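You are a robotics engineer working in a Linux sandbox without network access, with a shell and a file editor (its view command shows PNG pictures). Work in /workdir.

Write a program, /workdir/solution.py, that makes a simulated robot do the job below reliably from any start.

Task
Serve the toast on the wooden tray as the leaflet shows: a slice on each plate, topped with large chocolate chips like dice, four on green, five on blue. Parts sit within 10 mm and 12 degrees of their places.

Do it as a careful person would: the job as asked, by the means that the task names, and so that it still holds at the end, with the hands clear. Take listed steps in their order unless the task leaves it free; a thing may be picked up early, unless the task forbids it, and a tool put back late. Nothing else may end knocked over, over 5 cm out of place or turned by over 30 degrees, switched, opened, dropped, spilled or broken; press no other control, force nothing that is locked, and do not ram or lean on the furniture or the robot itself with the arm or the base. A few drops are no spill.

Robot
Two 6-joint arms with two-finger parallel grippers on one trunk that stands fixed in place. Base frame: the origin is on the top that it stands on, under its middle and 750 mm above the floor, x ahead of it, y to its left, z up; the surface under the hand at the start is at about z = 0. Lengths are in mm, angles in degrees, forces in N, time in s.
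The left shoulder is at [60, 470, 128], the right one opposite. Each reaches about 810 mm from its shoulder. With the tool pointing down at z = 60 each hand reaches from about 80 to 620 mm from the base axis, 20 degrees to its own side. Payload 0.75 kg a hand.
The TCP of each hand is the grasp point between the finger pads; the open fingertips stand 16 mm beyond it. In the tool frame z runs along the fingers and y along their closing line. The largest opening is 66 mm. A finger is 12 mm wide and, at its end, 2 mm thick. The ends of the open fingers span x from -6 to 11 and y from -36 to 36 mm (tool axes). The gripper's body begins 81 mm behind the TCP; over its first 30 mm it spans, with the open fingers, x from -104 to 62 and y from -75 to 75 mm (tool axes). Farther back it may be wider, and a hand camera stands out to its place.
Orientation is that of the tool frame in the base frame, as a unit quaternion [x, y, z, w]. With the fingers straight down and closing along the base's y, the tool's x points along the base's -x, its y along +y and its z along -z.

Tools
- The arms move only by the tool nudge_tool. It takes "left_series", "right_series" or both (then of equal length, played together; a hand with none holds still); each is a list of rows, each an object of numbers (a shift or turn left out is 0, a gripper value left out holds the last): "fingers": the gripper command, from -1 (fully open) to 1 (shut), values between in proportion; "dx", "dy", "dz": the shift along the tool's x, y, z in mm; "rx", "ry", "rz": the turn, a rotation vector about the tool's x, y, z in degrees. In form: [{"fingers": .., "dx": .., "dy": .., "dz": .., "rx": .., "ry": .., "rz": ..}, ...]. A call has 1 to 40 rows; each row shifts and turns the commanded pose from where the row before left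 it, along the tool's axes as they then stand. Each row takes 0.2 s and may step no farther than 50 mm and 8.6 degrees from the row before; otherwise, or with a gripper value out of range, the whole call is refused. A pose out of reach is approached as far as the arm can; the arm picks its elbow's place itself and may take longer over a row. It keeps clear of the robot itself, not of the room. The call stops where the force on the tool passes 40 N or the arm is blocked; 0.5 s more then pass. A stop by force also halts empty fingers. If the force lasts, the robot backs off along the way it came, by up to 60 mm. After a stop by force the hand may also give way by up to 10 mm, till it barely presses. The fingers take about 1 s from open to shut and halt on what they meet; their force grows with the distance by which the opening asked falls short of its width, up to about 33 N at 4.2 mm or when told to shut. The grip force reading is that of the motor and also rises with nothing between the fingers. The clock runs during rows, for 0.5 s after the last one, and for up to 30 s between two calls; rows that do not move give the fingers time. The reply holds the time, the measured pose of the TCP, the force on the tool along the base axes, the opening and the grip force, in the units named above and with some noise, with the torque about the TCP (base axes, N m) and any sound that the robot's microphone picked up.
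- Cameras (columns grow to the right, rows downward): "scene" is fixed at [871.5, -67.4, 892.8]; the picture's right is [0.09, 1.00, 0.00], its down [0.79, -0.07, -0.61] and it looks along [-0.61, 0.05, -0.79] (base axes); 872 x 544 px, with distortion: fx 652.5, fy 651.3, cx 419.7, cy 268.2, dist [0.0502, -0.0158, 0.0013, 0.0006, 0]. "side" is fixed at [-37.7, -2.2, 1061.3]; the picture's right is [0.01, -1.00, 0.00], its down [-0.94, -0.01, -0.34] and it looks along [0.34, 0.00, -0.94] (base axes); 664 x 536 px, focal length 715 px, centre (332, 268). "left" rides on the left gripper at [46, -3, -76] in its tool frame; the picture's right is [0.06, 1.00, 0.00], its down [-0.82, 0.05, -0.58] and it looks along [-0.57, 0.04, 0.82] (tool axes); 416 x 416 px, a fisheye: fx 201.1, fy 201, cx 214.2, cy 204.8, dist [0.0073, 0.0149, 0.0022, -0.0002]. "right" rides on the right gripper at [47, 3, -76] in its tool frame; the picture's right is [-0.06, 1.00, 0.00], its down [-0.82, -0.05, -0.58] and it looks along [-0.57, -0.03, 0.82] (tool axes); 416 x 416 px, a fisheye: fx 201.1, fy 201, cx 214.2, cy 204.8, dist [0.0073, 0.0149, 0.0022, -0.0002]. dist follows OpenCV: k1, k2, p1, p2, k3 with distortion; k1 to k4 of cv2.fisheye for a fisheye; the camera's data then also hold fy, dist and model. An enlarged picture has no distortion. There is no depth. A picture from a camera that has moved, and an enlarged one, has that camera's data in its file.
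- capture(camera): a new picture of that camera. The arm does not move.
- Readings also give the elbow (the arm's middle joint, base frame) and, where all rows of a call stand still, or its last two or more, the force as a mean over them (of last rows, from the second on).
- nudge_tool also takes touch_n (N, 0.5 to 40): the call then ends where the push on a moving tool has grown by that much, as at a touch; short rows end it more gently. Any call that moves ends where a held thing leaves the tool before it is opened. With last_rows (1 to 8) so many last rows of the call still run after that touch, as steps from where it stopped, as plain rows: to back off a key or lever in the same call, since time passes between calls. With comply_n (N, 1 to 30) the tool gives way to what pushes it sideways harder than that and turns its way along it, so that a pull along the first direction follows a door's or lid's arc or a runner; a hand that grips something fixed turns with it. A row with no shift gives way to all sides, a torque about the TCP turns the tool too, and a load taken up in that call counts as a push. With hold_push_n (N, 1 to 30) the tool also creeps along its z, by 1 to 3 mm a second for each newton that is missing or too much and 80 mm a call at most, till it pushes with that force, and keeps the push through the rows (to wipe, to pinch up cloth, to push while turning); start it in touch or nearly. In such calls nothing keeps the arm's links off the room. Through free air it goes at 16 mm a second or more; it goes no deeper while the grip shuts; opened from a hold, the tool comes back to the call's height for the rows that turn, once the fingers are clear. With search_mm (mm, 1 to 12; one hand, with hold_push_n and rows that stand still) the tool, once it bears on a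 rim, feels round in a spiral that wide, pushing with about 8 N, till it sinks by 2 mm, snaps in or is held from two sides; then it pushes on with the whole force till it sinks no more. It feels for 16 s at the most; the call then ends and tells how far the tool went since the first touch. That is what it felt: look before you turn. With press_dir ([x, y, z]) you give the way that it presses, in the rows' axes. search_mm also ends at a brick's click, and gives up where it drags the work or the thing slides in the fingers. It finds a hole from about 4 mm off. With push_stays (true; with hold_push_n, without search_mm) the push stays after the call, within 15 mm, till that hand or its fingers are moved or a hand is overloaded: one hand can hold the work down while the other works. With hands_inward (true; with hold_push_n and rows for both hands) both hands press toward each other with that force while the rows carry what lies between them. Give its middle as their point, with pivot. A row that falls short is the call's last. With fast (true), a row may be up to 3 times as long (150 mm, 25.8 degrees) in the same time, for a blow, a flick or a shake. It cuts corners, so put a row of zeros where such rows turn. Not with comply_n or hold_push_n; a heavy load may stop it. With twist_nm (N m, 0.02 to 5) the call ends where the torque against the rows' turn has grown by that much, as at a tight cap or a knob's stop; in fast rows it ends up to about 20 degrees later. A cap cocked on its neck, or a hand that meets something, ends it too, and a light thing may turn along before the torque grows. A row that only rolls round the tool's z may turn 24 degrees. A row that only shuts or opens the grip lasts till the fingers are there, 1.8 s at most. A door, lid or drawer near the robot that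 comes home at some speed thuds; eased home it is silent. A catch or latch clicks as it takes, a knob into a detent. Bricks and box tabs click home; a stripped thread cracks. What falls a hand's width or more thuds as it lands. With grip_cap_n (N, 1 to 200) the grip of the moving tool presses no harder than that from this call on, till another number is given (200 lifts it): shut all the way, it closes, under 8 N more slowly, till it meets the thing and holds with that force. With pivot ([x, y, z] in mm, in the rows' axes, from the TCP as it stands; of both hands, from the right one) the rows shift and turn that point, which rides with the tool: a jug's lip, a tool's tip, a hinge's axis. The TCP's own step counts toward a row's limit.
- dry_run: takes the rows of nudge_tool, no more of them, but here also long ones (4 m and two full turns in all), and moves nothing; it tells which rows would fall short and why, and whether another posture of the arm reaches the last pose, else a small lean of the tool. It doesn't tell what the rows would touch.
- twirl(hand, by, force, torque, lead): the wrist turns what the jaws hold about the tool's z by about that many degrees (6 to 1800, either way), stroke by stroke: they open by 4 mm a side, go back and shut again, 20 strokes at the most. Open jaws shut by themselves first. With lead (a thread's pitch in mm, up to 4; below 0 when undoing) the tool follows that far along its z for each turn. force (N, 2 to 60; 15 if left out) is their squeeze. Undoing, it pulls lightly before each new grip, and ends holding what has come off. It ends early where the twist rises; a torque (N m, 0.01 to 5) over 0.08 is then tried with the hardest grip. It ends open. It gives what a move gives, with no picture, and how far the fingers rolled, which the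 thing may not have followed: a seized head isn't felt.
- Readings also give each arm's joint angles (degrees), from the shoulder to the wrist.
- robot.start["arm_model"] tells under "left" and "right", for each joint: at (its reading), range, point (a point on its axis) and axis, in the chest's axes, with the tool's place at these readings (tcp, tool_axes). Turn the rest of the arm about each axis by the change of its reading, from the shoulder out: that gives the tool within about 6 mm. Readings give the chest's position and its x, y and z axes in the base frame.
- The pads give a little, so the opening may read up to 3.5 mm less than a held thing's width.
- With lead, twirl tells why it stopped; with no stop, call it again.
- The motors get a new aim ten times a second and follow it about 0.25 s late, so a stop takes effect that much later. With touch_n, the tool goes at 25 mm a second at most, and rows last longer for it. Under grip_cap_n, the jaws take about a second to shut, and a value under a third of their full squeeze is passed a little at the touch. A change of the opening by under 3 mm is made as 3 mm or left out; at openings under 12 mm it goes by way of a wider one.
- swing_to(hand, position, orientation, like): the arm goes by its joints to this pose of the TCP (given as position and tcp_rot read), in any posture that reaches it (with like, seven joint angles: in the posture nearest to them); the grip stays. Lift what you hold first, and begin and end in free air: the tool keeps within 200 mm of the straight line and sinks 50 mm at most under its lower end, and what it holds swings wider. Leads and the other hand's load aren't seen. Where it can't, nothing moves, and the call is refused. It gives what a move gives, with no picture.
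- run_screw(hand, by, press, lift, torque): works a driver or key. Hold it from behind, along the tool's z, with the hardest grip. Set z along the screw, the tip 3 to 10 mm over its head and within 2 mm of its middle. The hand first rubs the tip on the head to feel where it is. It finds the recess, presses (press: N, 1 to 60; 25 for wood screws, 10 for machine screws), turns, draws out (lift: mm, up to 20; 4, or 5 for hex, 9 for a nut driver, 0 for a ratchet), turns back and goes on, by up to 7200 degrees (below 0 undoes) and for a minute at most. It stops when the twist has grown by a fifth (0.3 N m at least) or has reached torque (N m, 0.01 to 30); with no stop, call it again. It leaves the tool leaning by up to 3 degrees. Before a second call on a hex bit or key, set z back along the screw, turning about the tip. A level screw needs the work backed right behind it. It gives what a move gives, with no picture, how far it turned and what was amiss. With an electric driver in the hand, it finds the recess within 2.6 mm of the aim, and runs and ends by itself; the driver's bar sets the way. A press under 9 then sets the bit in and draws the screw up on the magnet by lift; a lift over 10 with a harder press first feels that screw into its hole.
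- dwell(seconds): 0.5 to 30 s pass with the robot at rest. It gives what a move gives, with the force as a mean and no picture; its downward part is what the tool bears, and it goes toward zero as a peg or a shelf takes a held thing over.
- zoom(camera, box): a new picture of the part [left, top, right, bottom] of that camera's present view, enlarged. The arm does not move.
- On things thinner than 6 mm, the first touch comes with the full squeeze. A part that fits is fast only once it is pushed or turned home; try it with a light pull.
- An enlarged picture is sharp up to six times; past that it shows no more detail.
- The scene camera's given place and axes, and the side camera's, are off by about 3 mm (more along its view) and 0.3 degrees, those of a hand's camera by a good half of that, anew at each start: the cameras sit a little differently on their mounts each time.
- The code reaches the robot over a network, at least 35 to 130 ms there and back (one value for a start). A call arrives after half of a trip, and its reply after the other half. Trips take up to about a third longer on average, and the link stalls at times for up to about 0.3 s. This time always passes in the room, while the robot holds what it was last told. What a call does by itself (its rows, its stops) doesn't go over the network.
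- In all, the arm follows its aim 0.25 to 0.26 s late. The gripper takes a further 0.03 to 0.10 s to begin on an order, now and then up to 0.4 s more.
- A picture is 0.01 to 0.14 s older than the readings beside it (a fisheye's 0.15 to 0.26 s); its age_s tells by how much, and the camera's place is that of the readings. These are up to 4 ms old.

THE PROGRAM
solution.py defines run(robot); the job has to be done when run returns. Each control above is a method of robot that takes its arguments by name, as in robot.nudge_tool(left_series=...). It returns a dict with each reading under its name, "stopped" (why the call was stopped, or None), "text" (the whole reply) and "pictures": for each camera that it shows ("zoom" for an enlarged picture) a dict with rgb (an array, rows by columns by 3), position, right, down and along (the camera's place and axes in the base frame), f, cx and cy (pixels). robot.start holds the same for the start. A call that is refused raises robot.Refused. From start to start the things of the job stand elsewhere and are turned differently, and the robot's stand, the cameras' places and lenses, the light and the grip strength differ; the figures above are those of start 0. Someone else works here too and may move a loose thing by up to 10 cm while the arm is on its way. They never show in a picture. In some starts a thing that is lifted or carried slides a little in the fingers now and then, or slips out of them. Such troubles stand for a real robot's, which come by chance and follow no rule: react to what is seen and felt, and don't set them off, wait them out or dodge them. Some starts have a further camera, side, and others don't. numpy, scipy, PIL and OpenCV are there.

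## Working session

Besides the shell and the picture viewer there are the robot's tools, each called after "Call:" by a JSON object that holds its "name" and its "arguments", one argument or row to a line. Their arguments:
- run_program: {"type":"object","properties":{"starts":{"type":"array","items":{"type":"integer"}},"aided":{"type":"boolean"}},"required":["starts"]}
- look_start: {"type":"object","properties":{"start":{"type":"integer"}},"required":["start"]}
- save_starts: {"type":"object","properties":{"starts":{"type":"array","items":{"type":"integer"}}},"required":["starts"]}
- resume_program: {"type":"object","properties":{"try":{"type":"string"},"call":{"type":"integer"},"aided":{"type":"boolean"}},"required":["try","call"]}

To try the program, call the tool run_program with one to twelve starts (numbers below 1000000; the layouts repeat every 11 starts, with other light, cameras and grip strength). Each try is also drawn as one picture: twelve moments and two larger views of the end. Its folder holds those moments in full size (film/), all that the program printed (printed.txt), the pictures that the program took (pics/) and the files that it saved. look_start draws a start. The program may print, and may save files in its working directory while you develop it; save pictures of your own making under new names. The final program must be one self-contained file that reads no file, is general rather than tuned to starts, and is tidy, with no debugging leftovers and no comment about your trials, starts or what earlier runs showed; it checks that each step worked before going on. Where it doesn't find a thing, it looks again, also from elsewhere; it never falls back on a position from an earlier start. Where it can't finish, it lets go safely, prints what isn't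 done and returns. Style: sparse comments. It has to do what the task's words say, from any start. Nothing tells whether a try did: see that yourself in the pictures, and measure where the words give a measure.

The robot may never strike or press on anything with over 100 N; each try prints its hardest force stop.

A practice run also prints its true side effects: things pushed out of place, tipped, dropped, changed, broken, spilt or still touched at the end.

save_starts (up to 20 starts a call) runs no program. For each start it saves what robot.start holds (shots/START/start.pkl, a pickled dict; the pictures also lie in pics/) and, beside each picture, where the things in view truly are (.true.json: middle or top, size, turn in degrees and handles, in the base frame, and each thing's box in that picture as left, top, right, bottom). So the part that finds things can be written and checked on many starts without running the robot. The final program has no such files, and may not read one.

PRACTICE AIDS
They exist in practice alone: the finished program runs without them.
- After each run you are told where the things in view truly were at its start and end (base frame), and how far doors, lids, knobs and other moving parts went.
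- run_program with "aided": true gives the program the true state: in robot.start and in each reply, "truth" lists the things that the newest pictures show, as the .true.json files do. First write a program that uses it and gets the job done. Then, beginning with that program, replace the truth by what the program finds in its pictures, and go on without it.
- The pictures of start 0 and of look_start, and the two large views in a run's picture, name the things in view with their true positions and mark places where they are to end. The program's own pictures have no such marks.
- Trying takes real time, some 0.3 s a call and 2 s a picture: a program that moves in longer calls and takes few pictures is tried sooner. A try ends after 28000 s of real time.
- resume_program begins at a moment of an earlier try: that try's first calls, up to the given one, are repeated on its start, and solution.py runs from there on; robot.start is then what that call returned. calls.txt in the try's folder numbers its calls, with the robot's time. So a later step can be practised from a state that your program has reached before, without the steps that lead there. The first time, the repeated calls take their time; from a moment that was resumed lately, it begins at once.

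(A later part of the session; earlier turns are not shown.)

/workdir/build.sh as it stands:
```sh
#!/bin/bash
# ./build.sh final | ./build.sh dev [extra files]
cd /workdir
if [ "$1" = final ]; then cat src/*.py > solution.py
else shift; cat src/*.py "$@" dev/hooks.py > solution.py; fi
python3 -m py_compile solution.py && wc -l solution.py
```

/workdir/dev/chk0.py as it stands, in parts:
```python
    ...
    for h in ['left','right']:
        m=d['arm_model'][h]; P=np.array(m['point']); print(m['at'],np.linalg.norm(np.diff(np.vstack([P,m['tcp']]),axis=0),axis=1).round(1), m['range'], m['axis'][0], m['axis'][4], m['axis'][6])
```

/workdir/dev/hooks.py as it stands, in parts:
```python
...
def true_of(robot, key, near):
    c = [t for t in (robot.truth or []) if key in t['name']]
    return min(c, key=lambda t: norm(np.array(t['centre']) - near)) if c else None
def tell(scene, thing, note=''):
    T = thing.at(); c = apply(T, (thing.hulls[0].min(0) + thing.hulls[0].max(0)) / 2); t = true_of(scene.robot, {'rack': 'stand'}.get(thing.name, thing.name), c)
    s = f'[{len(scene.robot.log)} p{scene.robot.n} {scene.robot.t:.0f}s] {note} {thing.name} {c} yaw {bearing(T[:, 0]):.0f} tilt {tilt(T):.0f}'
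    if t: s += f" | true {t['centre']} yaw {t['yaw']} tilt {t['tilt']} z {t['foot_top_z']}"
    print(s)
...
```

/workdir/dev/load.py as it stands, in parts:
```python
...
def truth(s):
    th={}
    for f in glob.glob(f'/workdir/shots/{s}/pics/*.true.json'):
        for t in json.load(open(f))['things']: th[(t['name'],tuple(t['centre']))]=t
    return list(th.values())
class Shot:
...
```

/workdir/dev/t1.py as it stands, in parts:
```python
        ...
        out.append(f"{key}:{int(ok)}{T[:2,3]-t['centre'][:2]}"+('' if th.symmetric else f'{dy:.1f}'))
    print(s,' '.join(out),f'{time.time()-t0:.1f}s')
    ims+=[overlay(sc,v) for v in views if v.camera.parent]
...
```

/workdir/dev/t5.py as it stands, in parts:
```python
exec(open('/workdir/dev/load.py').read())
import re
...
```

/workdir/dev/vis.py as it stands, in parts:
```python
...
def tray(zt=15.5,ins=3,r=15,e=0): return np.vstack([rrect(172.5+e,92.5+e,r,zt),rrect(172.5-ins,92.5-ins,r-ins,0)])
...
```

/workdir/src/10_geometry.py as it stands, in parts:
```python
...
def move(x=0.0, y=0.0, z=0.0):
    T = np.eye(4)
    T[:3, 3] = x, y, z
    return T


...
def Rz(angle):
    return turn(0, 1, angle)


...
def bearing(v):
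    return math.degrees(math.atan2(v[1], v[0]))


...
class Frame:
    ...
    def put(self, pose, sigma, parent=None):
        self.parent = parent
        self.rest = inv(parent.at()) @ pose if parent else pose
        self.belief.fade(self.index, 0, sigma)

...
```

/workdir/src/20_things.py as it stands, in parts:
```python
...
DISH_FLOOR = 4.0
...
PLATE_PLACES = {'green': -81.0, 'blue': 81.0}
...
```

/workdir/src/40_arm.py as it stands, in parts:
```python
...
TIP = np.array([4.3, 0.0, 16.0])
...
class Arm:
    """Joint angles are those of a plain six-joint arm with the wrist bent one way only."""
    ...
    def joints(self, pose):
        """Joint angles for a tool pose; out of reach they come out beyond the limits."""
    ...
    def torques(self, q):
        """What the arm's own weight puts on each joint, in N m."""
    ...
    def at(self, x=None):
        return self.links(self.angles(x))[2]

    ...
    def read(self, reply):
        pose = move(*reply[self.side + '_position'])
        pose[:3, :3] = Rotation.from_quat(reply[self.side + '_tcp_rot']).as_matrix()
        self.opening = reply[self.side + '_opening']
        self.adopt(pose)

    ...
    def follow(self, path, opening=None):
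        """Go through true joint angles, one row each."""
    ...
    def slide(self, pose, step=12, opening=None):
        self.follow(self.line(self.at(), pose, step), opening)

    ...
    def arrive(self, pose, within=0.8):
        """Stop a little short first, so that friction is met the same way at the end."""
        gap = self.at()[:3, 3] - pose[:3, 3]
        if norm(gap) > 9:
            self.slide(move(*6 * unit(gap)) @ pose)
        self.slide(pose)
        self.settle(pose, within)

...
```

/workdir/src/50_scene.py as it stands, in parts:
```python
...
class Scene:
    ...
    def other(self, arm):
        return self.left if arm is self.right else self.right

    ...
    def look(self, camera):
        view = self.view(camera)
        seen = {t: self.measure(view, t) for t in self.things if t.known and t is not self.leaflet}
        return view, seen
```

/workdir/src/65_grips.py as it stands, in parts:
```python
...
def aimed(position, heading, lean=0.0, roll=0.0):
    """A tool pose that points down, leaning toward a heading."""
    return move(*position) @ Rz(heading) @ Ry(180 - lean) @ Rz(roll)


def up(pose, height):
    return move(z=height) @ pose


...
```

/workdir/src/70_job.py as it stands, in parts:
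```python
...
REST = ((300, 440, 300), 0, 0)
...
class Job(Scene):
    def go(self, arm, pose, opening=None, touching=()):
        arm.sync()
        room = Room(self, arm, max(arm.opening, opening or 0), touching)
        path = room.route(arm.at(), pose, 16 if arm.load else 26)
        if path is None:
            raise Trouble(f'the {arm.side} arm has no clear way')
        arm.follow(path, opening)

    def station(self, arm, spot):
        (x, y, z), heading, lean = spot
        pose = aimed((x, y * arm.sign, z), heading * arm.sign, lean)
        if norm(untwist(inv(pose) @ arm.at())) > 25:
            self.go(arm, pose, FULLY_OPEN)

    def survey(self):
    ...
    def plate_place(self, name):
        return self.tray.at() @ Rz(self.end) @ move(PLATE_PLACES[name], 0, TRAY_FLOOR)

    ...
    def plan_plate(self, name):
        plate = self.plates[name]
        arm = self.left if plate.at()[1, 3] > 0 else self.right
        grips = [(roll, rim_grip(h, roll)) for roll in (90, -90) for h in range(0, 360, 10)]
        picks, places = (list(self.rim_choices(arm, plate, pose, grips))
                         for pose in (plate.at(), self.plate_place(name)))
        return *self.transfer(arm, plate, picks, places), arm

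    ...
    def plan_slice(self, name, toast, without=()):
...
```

View /workdir/runs/013_start1/film.png

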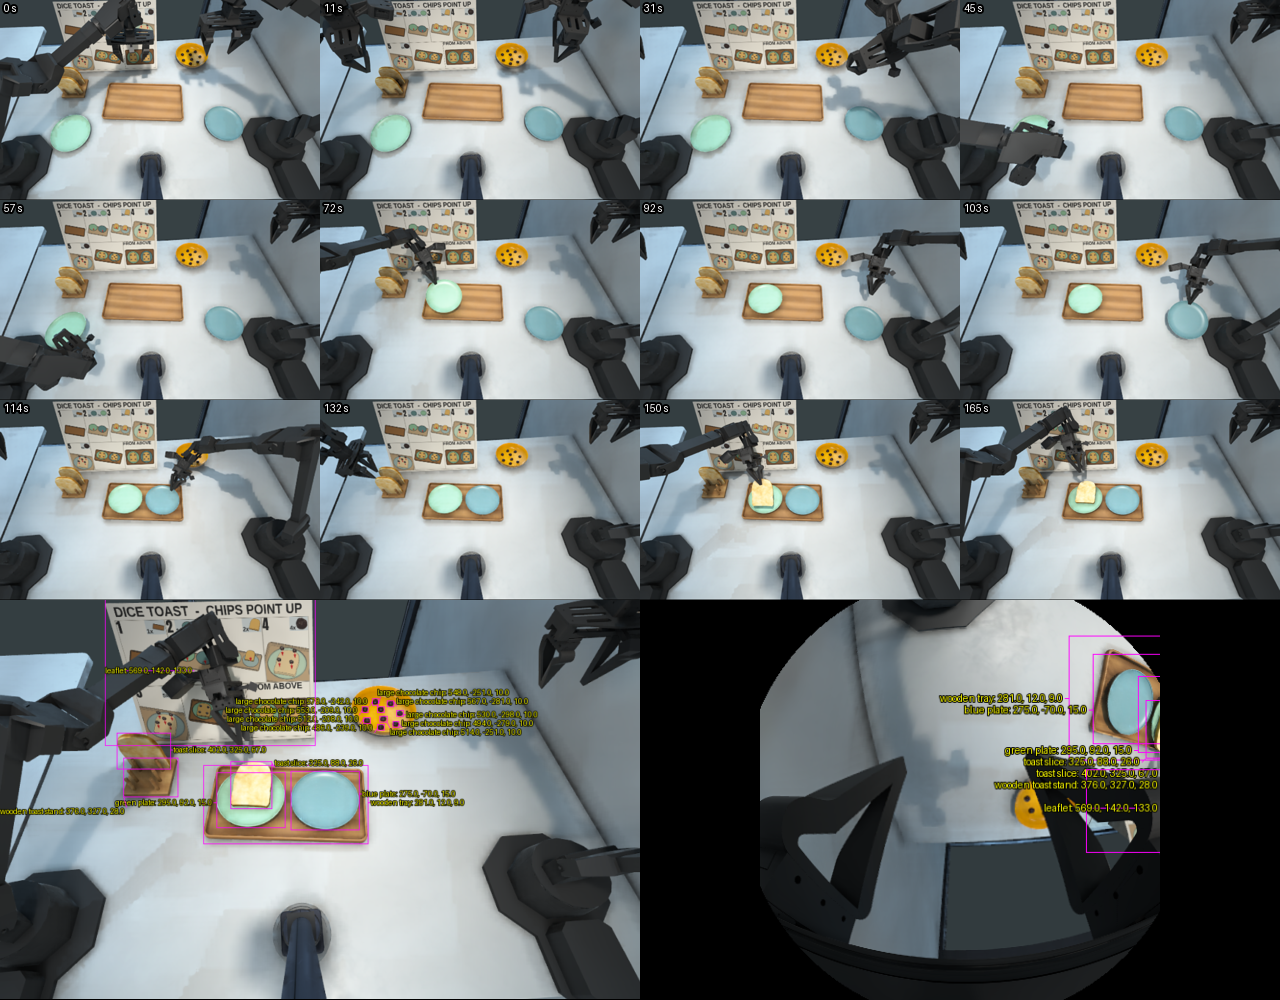

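View /workdir/pics/m.png

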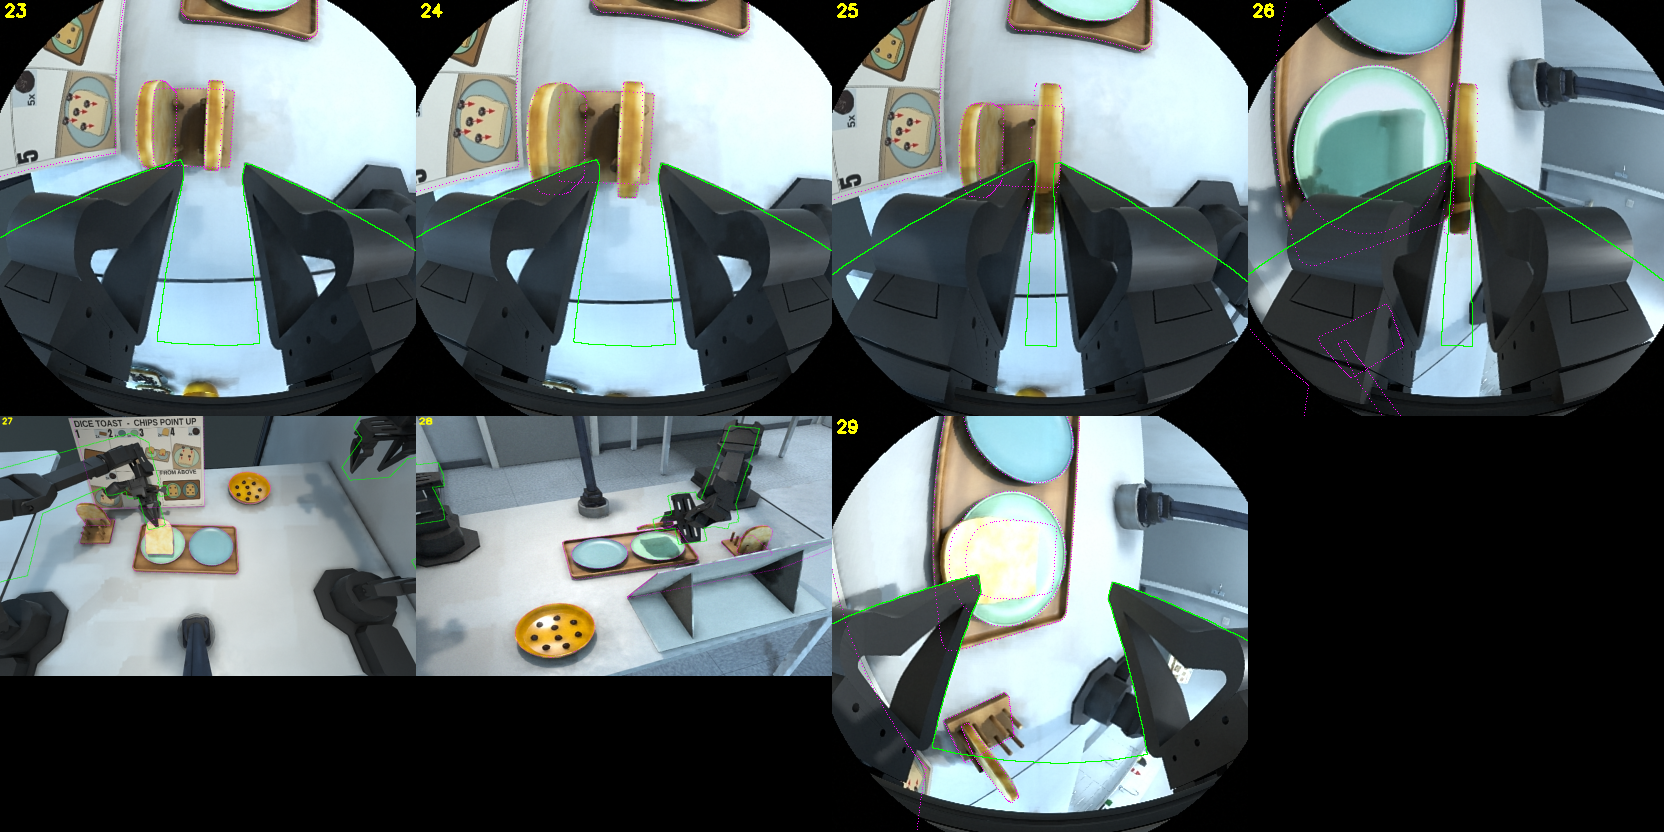

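```bash
cd /workdir && cat > dev/mock.py <<'EOF'
"""kinematic mock: perfect beliefs, no pictures"""
exec(open('/workdir/dev/load.py').read())
def _follow(a,path,opening=None,**k):
    a.q=np.array(path[-1]); a.weight=a.torques(a.q); a.rows+=len(path)
    if opening is not None: a.opening=opening
    m=min(map(joint_room,path))
    if m<-5: print('   joint limit',a.side,round(m),a.q)
def _fingers(a,opening,force=None): a.opening=opening or {200:3,5:9}.get(force,14)
Arm.follow=_follow; Arm.fingers=_fingers; Arm.sync=lambda a:None; Arm.rows=0
Scene.look=lambda s,c:(None,{t:True for t in s.things})
def world(n,jig=0,seed=0):
    j=Job(Shot(n)); tr=truth(n)+truth(n+11 if n<9 else n); rs=np.random.RandomState(seed)
    def T(key): 
        t=[t for t in tr if key in t['name']][0]; return np.array(t['centre'],float),t['yaw']
    for th,key,dy in((j.tray,'tray',0),(j.dish,'dish',0),(j.plates['green'],'green',0),(j.plates['blue'],'blue',0),(j.rack,'stand',90)):
        c,y=T(key); th.put(move(*c[:2])@Rz(y+dy),np.zeros(6)); th.known=True
    c,y=T('leaflet'); j.leaflet.put(move(c[0]-96,c[1]),np.zeros(6)); j.leaflet.known=True
    j.true_chips=[np.array(t['centre'],float) for t in truth(n) if 'chip' in t['name']]
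    for a in j.arms:
        (x,y,z),h,l=REST; a.follow([a.joints(aimed((x,y*a.sign,z),h,l))])
    return j
EOF
cat > dev/m1.py <<'EOF'
exec(open('/workdir/dev/mock.py').read())
print([ (j['range']) for j in Shot(0).start['arm_model']['left']['joints']] if 'joints' in Shot(0).start['arm_model']['left'] else Shot(0).start['arm_model']['left'])
for n in range(11):
  for end in (0,180):
    j=world(n); j.end=end; out=[]; t0=time.time()
    for name in PLATE_PLACES:
        m=j.plan_plate(name); out.append(f'{name} {m[0]:.2f}')
        j.plates[name].put(j.plate_place(name),np.zeros(6),j.tray)
    for name in PLATE_PLACES:
        for k,t in enumerate(j.rack.slices):
            m=j.plan_slice(name,t); out.append(f's{k}{name[0]} {m[0]:.2f} {m[2]}')
    print(n,end,f'v->{bearing(j.plate_place("green")[:,1]):.0f}',' | '.join(out),f'{time.time()-t0:.1f}s')
EOF
python3 dev/m1.py
```

```text
{'at': [64.0, 39.44, 0.0, 34.13, -0.02, 107.47, 63.68], 'range': [[-175.0, 175.0], [-104.0, 70.0], [0.0, 0.0], [2.0, 178.0], [-175.0, 175.0], [-105.0, 126.0], [-175.0, 175.0]], 'point': [[60.0, 470.0, -48.0], [60.0, 470.0, 0.0], [60.0, 470.0, 0.0], [163.7, 257.4, 193.9], [247.8, 85.0, 250.5], [289.9, -1.2, 278.7], [289.1, 0.5, 174.0]], 'axis': [[0.0, 0.0, -1.0], [0.8988, 0.4384, 0.0], [0.0, 0.0, 0.0], [0.8988, 0.4384, 0.0], [-0.4205, 0.8621, -0.2828], [0.8987, 0.4385, 0.0003], [0.0077, -0.0164, 0.9998]], 'slides': [False, False, False, False, False, False, False], 'tcp': [288.4, 2.0, 79.0], 'tool_axes': [[-1.0, 0.0045, 0.0069], [0.0046, 0.9999, 0.0164], [-0.0069, 0.0164, -0.9998]]}
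0 0 v->112 green 0.54 | blue 0.13 | s0g 0.34 (0, 30) | s1g 0.33 (0, 30) | s0b 0.46 (0, 37) | s1b 0.46 (0, 37) 2.0s
0 180 v->-68 green 0.48 | blue 0.36 | s0g 0.16 (0, 37) | s1g 0.18 (0, 37) | s0b 0.18 (180, 37) | s1b 0.21 (180, 37) 2.8sTraceback (most recent call last):
  File "/workdir/dev/m1.py", line 5, in <module>
    j=world(n); j.end=end; out=[]; t0=time.time()
  File "<string>", line 16, in world
  File "<string>", line 14, in T
IndexError: list index out of range
```

```bash
cd /workdir && python3 - <<'EOF'
s=open('dev/mock.py').read()
a=s.index('def world'); 
s=s[:a]+'''LAY=[((255,17,22),(122,290),(201,-276),(373,320,-109),(482,-259),(473,85)),((281,12,83),(158,305),(148,-307),(377,327,-94),(531,-251),(473,142)),((287,28,177),(172,271),(150,-197),(400,239,-90),(497,-375),(538,-11)),((260,-45,4),(208,301),(278,-294),(426,239,-122),(478,-271),(545,60)),((273,-42,-170),(206,325),(242,-360),(424,167,-104),(457,-321),(522,0)),((269,9,-15),(179,287),(166,-261),(438,263,-106),(439,-389),(520,-14)),((274,-12,1),(163,277),(263,-298),(457,202,-94),(481,-380),(537,-28)),((286,20,174),(214,306),(147,-254),(403,265,-84),(448,-286),(527,82)),((245,0,-90),(18,178),(123,-274),(360,281,-94),(362,-290),(476,28)),((242,9,90),(222,350),(62,-269),(398,302,-85),(379,-348),(480,25)),((266,-14,21),(173,266),(243,-429),(433,266,-107),(501,-343),(535,15))]
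def world(n):
    j=Job(Shot(n)); L=LAY[n%11]
    for th,c,dy in zip((j.tray,j.plates['green'],j.plates['blue'],j.rack,j.dish,j.leaflet),L,(0,0,0,90,0,0)):
        th.put(move(*c[:2])@Rz((c+(0,))[2]+dy),np.zeros(6)); th.known=True
    for a in j.arms:
        (x,y,z),h,l=REST; a.follow([a.joints(aimed((x,y*a.sign,z),h,l))])
    return j
'''
open('dev/mock.py','w').write(s)
EOF
sed -i '2d' dev/m1.py; python3 dev/m1.py
```

```text
0 0 v->112 green 0.54 | blue 0.12 | s0g 0.34 (0, 30) | s1g 0.33 (0, 30) | s0b 0.46 (0, 37) | s1b 0.46 (0, 37) 1.6s
0 180 v->-68 green 0.47 | blue 0.35 | s0g 0.16 (0, 37) | s1g 0.18 (0, 37) | s0b 0.18 (180, 37) | s1b 0.21 (180, 37) 2.3s
1 0 v->173 green 0.50 | blue 0.31 | s0g 0.32 (180, 30) | s1g 0.32 (180, 30) | s0b 0.63 (180, 30) | s1b 0.63 (180, 30) 2.3s
1 180 v->-7 green 0.33 | blue 0.41 | s0g 0.41 (180, 44) | s1g 0.42 (180, 44) | s0b 0.23 (180, 37) | s1b 0.24 (180, 37) 1.7s
2 0 v->-93 green 0.61 | blue 0.38 | s0g 0.33 (0, 37) | s1g 0.36 (0, 37) | s0b 0.14 (180, 37) | s1b 0.00 None 1.8s
2 180 v->87 green 0.41 | blue 0.27 | s0g 0.52 (0, 30) | s1g 0.51 (0, 30) | s0b 0.18 (180, 37) | s1b 0.22 (0, 37) 1.9s
3 0 v->94 green 0.36 | blue 0.26 | s0g 0.46 (180, 30) | s1g 0.45 (180, 30) | s0b 0.52 (0, 37) | s1b 0.53 (0, 30) 2.4s
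3 180 v->-86 green 0.57 | blue 0.39 | s0g 0.06 (0, 37) | s1g 0.03 (0, 37) | s0b 0.00 None | s1b 0.00 None 1.3s
4 0 v->-80 green 0.54 | blue 0.36 | s0g 0.24 (0, 44) | s1g 0.24 (0, 37) | s0b 0.00 None | s1b 0.00 None 1.3s
4 180 v->100 green 0.35 | blue 0.18 | s0g 0.39 (0, 30) | s1g 0.39 (0, 30) | s0b 0.31 (180, 37) | s1b 0.30 (180, 37) 1.9s
5 0 v->75 green 0.36 | blue 0.33 | s0g 0.56 (180, 30) | s1g 0.54 (0, 30) | s0b 0.60 (180, 30) | s1b 0.63 (180, 30) 2.0s
5 180 v->-105 green 0.60 | blue 0.33 | s0g 0.35 (0, 37) | s1g 0.35 (0, 37) | s0b 0.00 None | s1b 0.00 None 1.4s
6 0 v->91 green 0.37 | blue 0.29 | s0g 0.48 (0, 30) | s1g 0.47 (0, 30) | s0b 0.52 (180, 37) | s1b 0.33 (0, 37) 1.8s
6 180 v->-89 green 0.59 | blue 0.37 | s0g 0.31 (0, 37) | s1g 0.32 (0, 37) | s0b 0.00 None | s1b 0.00 None 1.3s
7 0 v->-96 green 0.61 | blue 0.36 | s0g 0.31 (0, 37) | s1g 0.35 (0, 37) | s0b 0.01 (180, 44) | s1b 0.00 None 1.7s
7 180 v->84 green 0.36 | blue 0.29 | s0g 0.52 (180, 30) | s1g 0.52 (0, 30) | s0b 0.47 (180, 30) | s1b 0.37 (0, 30) 2.0s
8 0 v->0 green 0.33 | blue 0.34 | s0g 0.52 (180, 37) | s1g 0.53 (180, 37) | s0b 0.39 (180, 37) | s1b 0.44 (180, 37) 1.6s
8 180 v->180 green 0.49 | blue 0.27 | s0g 0.09 (0, 44) | s1g 0.17 (0, 44) | s0b 0.50 (180, 30) | s1b 0.49 (180, 30) 2.9s
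9 0 v->180 green 0.48 | blue 0.32 | s0g 0.09 (0, 44) | s1g 0.16 (0, 44) | s0b 0.49 (180, 30) | s1b 0.48 (180, 30) 2.1s
9 180 v->-0 green 0.31 | blue 0.42 | s0g 0.54 (180, 37) | s1g 0.54 (180, 37) | s0b 0.41 (180, 37) | s1b 0.45 (180, 37) 1.8s
10 0 v->111 green 0.47 | blue 0.20 | s0g 0.34 (0, 30) | s1g 0.34 (0, 30) | s0b 0.45 (0, 37) | s1b 0.46 (0, 37) 2.4s
10 180 v->-69 green 0.49 | blue 0.33 | s0g 0.22 (0, 37) | s1g 0.21 (0, 37) | s0b 0.23 (180, 37) | s1b 0.23 (180, 37) 1.9s
```

```bash
cd /workdir && cat > /tmp/x.py <<'EOF'
_t=Job.transfer
def _tr(s,arm,thing,picks,places):
    print(thing.name,'tray',s.tray.at()[:3,3],bearing(s.tray.at()[:,0]),'leaflet',s.leaflet.at()[:3,3],'other',s.other(arm).at()[:3,3])
    print(' picks',[(p[0],round(bearing(p[2][:,2])),round(p[1],2)) for p in picks if p[1]])
    print(' places',[(p[0],round(bearing(p[2][:,2])),round(p[1],2)) for p in places if p[1]])
    return _t(s,arm,thing,picks,places)
Job.transfer=_tr
EOF
python3 dev/replay.py 013_start5 11-16 /tmp/x.py 2>&1 | head -12
```

```text
green plate tray [270.9   8.9  -0. ] 165.4658320718696 leaflet [520. -15.   0.] other [ 300.3 -439.4  303.2]
 picks [(90, 0, 0.54), (90, 10, 0.7), (90, 20, 0.78), (90, 30, 0.82), (90, 40, 0.82), (90, 50, 0.81), (90, 70, 0.07), (90, 90, 0.27), (90, 120, 0.06), (90, 130, 0.56), (90, -160, 0.67), (90, -150, 0.83), (90, -140, 0.8), (90, -130, 0.75), (-90, 20, 0.77), (-90, 30, 0.81), (-90, 40, 0.82), (-90, 50, 0.81), (-90, 80, 0.03), (-90, 90, 0.36), (-90, 130, 0.52), (-90, 140, 0.6), (-90, 150, 0.63), (-90, -140, 0.81), (-90, -130, 0.76), (-90, -120, 0.66), (-90, -110, 0.39)]
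 places [(90, -175, 0.31), (90, -165, 0.35), (90, -155, 0.42), (90, -145, 0.43), (90, -135, 0.22), (90, -55, 0.34), (90, -45, 0.08), (-90, -175, 0.27), (-90, -165, 0.41), (-90, -155, 0.39), (-90, -145, 0.49), (-90, -135, 0.25)]
blue plate tray [270.8  10.9  -0.1] 165.45556049431548 leaflet [520. -15.   0.] other [285.9  89.3 108.2]
 picks [(90, 110, 0.27), (90, 120, 0.61), (90, 130, 0.74), (90, 140, 0.7), (90, 150, 0.71), (90, 160, 0.69), (90, 170, 0.77), (90, -180, 0.77), (90, -170, 0.73), (90, -160, 0.67), (90, -150, 0.61), (90, -140, 0.56), (90, -130, 0.36), (90, -120, 0.17), (90, -110, 0.17), (90, -100, 0.22), (90, -90, 0.28), (90, -80, 0.53), (90, -40, 0.81), (90, -30, 0.83), (90, -20, 0.81), (90, -10, 0.76), (-90, 0, 0.69), (-90, 10, 0.51), (-90, 130, 0.61), (-90, 140, 0.76), (-90, 150, 0.7), (-90, 160, 0.7), (-90, 170, 0.7), (-90, -180, 0.77), (-90, -170, 0.73), (-90, -160, 0.68), (-90, -150, 0.62), (-90, -140, 0.56), (-90, -130, 0.44), (-90, -120, 0.25), (-90, -110, 0.2), (-90, -100, 0.2), (-90, -90, 0.19), (-90, -80, 0.42), (-90, -70, 0.44), (-90, -30, 0.83), (-90, -20, 0.82), (-90, -10, 0.78)]
 places [(90, 105, 0.25), (90, 115, 0.48), (90, 125, 0.46), (90, 135, 0.17), (-90, 26, 0.37), (-90, 36, 0.34), (-90, 45, 0.03), (-90, 125, 0.1), (-90, 135, 0.05)]
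Traceback (most recent call last):
  File "/workdir/dev/hooks.py", line 37, in run
    try: _plain_run(rec)
         ~~~~~~~~~~^^^^^
  File "/workdir/src/70_job.py", line 195, in run
    job.set_plate(name)
```

```bash
cd /workdir && cat > dev/x3.py <<'EOF'


def run(robot):
    job = Job(robot)
    job.survey()
    for arm in job.arms:
        job.station(arm, REST)
    arm = job.right
    job.look(arm.camera)
    chips = [np.array(t['centre']) for t in robot.truth if 'chip' in t['name']]
    d = true_of(robot, 'dish', np.zeros(3))
    print(d, [t for t in robot.truth if 'chip' in t['name']][:2])
    for k, lean in enumerate((0, 25, 45)):
        p = chips[k] - d['centre'] + job.dish.at()[:3, 3]
        p[2] = DISH_FLOOR
        pose = aimed(p, bearing(p - arm.base[:3, 3]), lean) @ move(*-TIP)
        job.go(arm, up(pose, 45), 26)
        job.look(arm.camera); tell(job, job.dish)
        arm.arrive(up(pose, 20))
        job.look(arm.camera); tell(job, job.dish)
        robot.zoom(camera='right', box=[150, 80, 280, 210])
        arm.slide(up(pose, 60))
EOF
./build.sh dev dev/x3.py
```

```text
1277 solution.py
```

Call:
{"name": "run_program", "arguments": {
  "starts": [1,6],
  "aided": true
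}}

```text
start 1: the program ran to its end; ended at 71 s after 52 calls; force stops 0; side effects: none; picture: runs/014_start1/film.png
truly, at the start (base frame, mm): wooden tray middle [281.0, 12.0, 9.0], turned 83.0 degrees; green plate middle [158.0, 305.0, 10.0], turned 86.0 degrees; toast slice middle [351.0, 328.0, 67.0], turned -94.0 degrees; large chocolate chip middle [567.0, -281.0, 10.0], turned -52.0 degrees; large chocolate chip middle [578.0, -242.0, 10.0], turned -5.0 degrees; large chocolate chip middle [553.0, -209.0, 10.0], turned 42.0 degrees; large chocolate chip middle [512.0, -208.0, 10.0], turned 89.0 degrees; blue plate middle [148.0, -307.0, 10.0], turned -19.0 degrees; toast slice middle [403.0, 325.0, 67.0], turned -94.0 degrees; large chocolate chip middle [486.0, -239.0, 10.0], turned 136.0 degrees; large chocolate chip middle [494.0, -279.0, 10.0], turned -177.0 degrees; large chocolate chip middle [530.0, -298.0, 10.0], turned -130.0 degrees; large chocolate chip middle [548.0, -251.0, 10.0], turned -83.0 degrees; large chocolate chip middle [514.0, -251.0, 10.0], turned -36.0 degrees; leaflet middle [569.0, 142.0, 133.0], turned -92.0 degrees; wooden toast stand middle [377.0, 327.0, 28.0], turned -94.0 degrees
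truly, at the end (base frame, mm): wooden tray middle [281.0, 12.0, 9.0], turned 83.0 degrees; green plate middle [158.0, 305.0, 10.0], turned 86.0 degrees; toast slice middle [351.0, 328.0, 67.0], turned -94.0 degrees; large chocolate chip middle [567.0, -281.0, 10.0], turned -52.0 degrees; large chocolate chip middle [578.0, -242.0, 10.0], turned -5.0 degrees; large chocolate chip middle [553.0, -209.0, 10.0], turned 42.0 degrees; large chocolate chip middle [512.0, -208.0, 10.0], turned 89.0 degrees; blue plate middle [148.0, -307.0, 10.0], turned -19.0 degrees; toast slice middle [403.0, 325.0, 67.0], turned -94.0 degrees; large chocolate chip middle [486.0, -239.0, 10.0], turned 136.0 degrees; large chocolate chip middle [494.0, -279.0, 10.0], turned -177.0 degrees; large chocolate chip middle [530.0, -298.0, 10.0], turned -130.0 degrees; large chocolate chip middle [548.0, -251.0, 10.0], turned -83.0 degrees; large chocolate chip middle [514.0, -251.0, 10.0], turned -36.0 degrees; wide yellow dish middle [531.0, -251.0, 16.0], turned -52.0 degrees; wooden toast stand middle [377.0, 327.0, 28.0], turned -94.0 degrees
{'name': 'wide yellow dish', 'centre': [531.0, -251.0, 16.0], 'size': [166.0, 162.0, 31.0], 'yaw': -52.0, 'tilt': 0, 'foot_top_z': [0.0, 31.0]} [{'name': 'large chocolate chip', 'centre': [567.0, -281.0, 10.0], 'size': [17.0, 16.0, 11.0], 'yaw': -52.0, 'tilt': 0, 'foot_top_z': [4.0, 15.0]}, {'name': 'large chocolate chip', 'centre': [578.0, -242.0, 10.0], 'size': [17.0, 16.0, 11.0], 'yaw': -5.0, 'tilt': 0, 'foot_top_z': [4.0, 15.0]}]
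[21 p12 40s]  dish [ 531.4 -252.2   16.7] yaw 0 tilt 0 | true [531.0, -251.0, 16.0] yaw -52.0 tilt 0 z [0.0, 31.0]
[28 p13 47s]  dish [ 531.4 -252.2   16.7] yaw 0 tilt 0 | true [531.0, -251.0, 16.0] yaw -52.0 tilt 0 z [0.0, 31.0]
[32 p15 52s]  dish [ 531.4 -252.2   16.7] yaw 0 tilt 0 | true [531.0, -251.0, 16.0] yaw -52.0 tilt 0 z [0.0, 31.0]
[39 p16 58s]  dish [ 531.4 -252.1   16.7] yaw 0 tilt 0 | true [531.0, -251.0, 16.0] yaw -52.0 tilt 0 z [0.0, 31.0]
[43 p18 62s]  dish [ 530.9 -251.9   16.7] yaw 0 tilt 0 | true [531.0, -251.0, 16.0] yaw -52.0 tilt 0 z [0.0, 31.0]
[50 p19 69s]  dish [ 531.  -251.9   16.7] yaw -0 tilt 0 | true [531.0, -251.0, 16.0] yaw -52.0 tilt 0 z [0.0, 31.0]
calls 52 pics 20 time 71.5

start 6: the program ran to its end; ended at 62 s after 44 calls; force stops 0; side effects: none; picture: runs/014_start6/film.png
truly, at the start (base frame, mm): wooden tray middle [274.0, -12.0, 9.0], turned 1.0 degrees; green plate middle [163.0, 277.0, 10.0], turned 115.0 degrees; toast slice middle [431.0, 204.0, 67.0], turned -94.0 degrees; large chocolate chip middle [498.0, -424.0, 10.0], turned -79.0 degrees; large chocolate chip middle [526.0, -394.0, 10.0], turned -32.0 degrees; large chocolate chip middle [519.0, -353.0, 10.0], turned 15.0 degrees; large chocolate chip middle [484.0, -333.0, 10.0], turned 62.0 degrees; blue plate middle [263.0, -298.0, 10.0], turned -131.0 degrees; toast slice middle [483.0, 200.0, 67.0], turned -94.0 degrees; large chocolate chip middle [446.0, -348.0, 10.0], turned 109.0 degrees; large chocolate chip middle [434.0, -387.0, 10.0], turned 156.0 degrees; large chocolate chip middle [457.0, -421.0, 10.0], turned -157.0 degrees; large chocolate chip middle [495.0, -388.0, 10.0], turned -110.0 degrees; large chocolate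 chip middle [465.0, -372.0, 10.0], turned -63.0 degrees; wide yellow dish middle [481.0, -380.0, 16.0], turned -79.0 degrees; wooden toast stand middle [457.0, 202.0, 28.0], turned -94.0 degrees
truly, at the end (base frame, mm): wooden tray middle [274.0, -12.0, 9.0], turned 1.0 degrees; green plate middle [163.0, 277.0, 10.0], turned 115.0 degrees; toast slice middle [431.0, 204.0, 67.0], turned -94.0 degrees; large chocolate chip middle [498.0, -424.0, 10.0], turned -79.0 degrees; large chocolate chip middle [526.0, -394.0, 10.0], turned -32.0 degrees; large chocolate chip middle [519.0, -353.0, 10.0], turned 15.0 degrees; large chocolate chip middle [484.0, -333.0, 10.0], turned 62.0 degrees; blue plate middle [263.0, -298.0, 10.0], turned -131.0 degrees; toast slice middle [483.0, 200.0, 67.0], turned -94.0 degrees; large chocolate chip middle [446.0, -348.0, 10.0], turned 109.0 degrees; large chocolate chip middle [434.0, -387.0, 10.0], turned 156.0 degrees; large chocolate chip middle [457.0, -421.0, 10.0], turned -157.0 degrees; large chocolate chip middle [495.0, -388.0, 10.0], turned -110.0 degrees; large chocolate chip middle [465.0, -372.0, 10.0], turned -63.0 degrees; wide yellow dish middle [481.0, -380.0, 16.0], turned -79.0 degrees; leaflet middle [624.0, -30.0, 133.0], turned -90.0 degrees
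{'name': 'wide yellow dish', 'centre': [481.0, -380.0, 16.0], 'size': [166.0, 162.0, 31.0], 'yaw': -79.0, 'tilt': 0, 'foot_top_z': [0.0, 31.0]} [{'name': 'large chocolate chip', 'centre': [498.0, -424.0, 10.0], 'size': [17.0, 16.0, 11.0], 'yaw': -79.0, 'tilt': 0, 'foot_top_z': [4.0, 15.0]}, {'name': 'large chocolate chip', 'centre': [526.0, -394.0, 10.0], 'size': [17.0, 16.0, 11.0], 'yaw': -32.0, 'tilt': 0, 'foot_top_z': [4.0, 15.0]}]
[21 p12 39s]  dish [ 480.2 -380.1   16.7] yaw -0 tilt 0 | true [481.0, -380.0, 16.0] yaw -79.0 tilt 0 z [0.0, 31.0]
[24 p13 41s]  dish [ 480.2 -380.1   16.7] yaw -0 tilt 0 | true [481.0, -380.0, 16.0] yaw -79.0 tilt 0 z [0.0, 31.0]
[28 p15 46s]  dish [ 480.2 -380.1   16.7] yaw -0 tilt 0 | true [481.0, -380.0, 16.0] yaw -79.0 tilt 0 z [0.0, 31.0]
[31 p16 49s]  dish [ 480.3 -380.2   16.7] yaw -0 tilt 0 | true [481.0, -380.0, 16.0] yaw -79.0 tilt 0 z [0.0, 31.0]
[35 p18 53s]  dish [ 480.3 -380.1   16.7] yaw -0 tilt 0 | true [481.0, -380.0, 16.0] yaw -79.0 tilt 0 z [0.0, 31.0]
[42 p19 60s]  dish [ 480.3 -380.1   16.7] yaw -0 tilt 0 | true [481.0, -380.0, 16.0] yaw -79.0 tilt 0 z [0.0, 31.0]
calls 44 pics 20 time 61.8
```

```bash
cd /workdir && python3 - <<'EOF'
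import cv2,glob,numpy as np
ims=[]
for r in ('014_start1','014_start6'):
    fs=sorted(f for f in glob.glob(f'runs/{r}/pics/*.png') if '/000_' not in f)
    for n in (12,14,17,20): ims.append(cv2.resize(cv2.imread(fs[n-1]),(416,416)))
cv2.imwrite('pics/m.png',np.vstack([np.hstack(ims[:4]),np.hstack(ims[4:])]))
EOF
```

```text
(no output)
```

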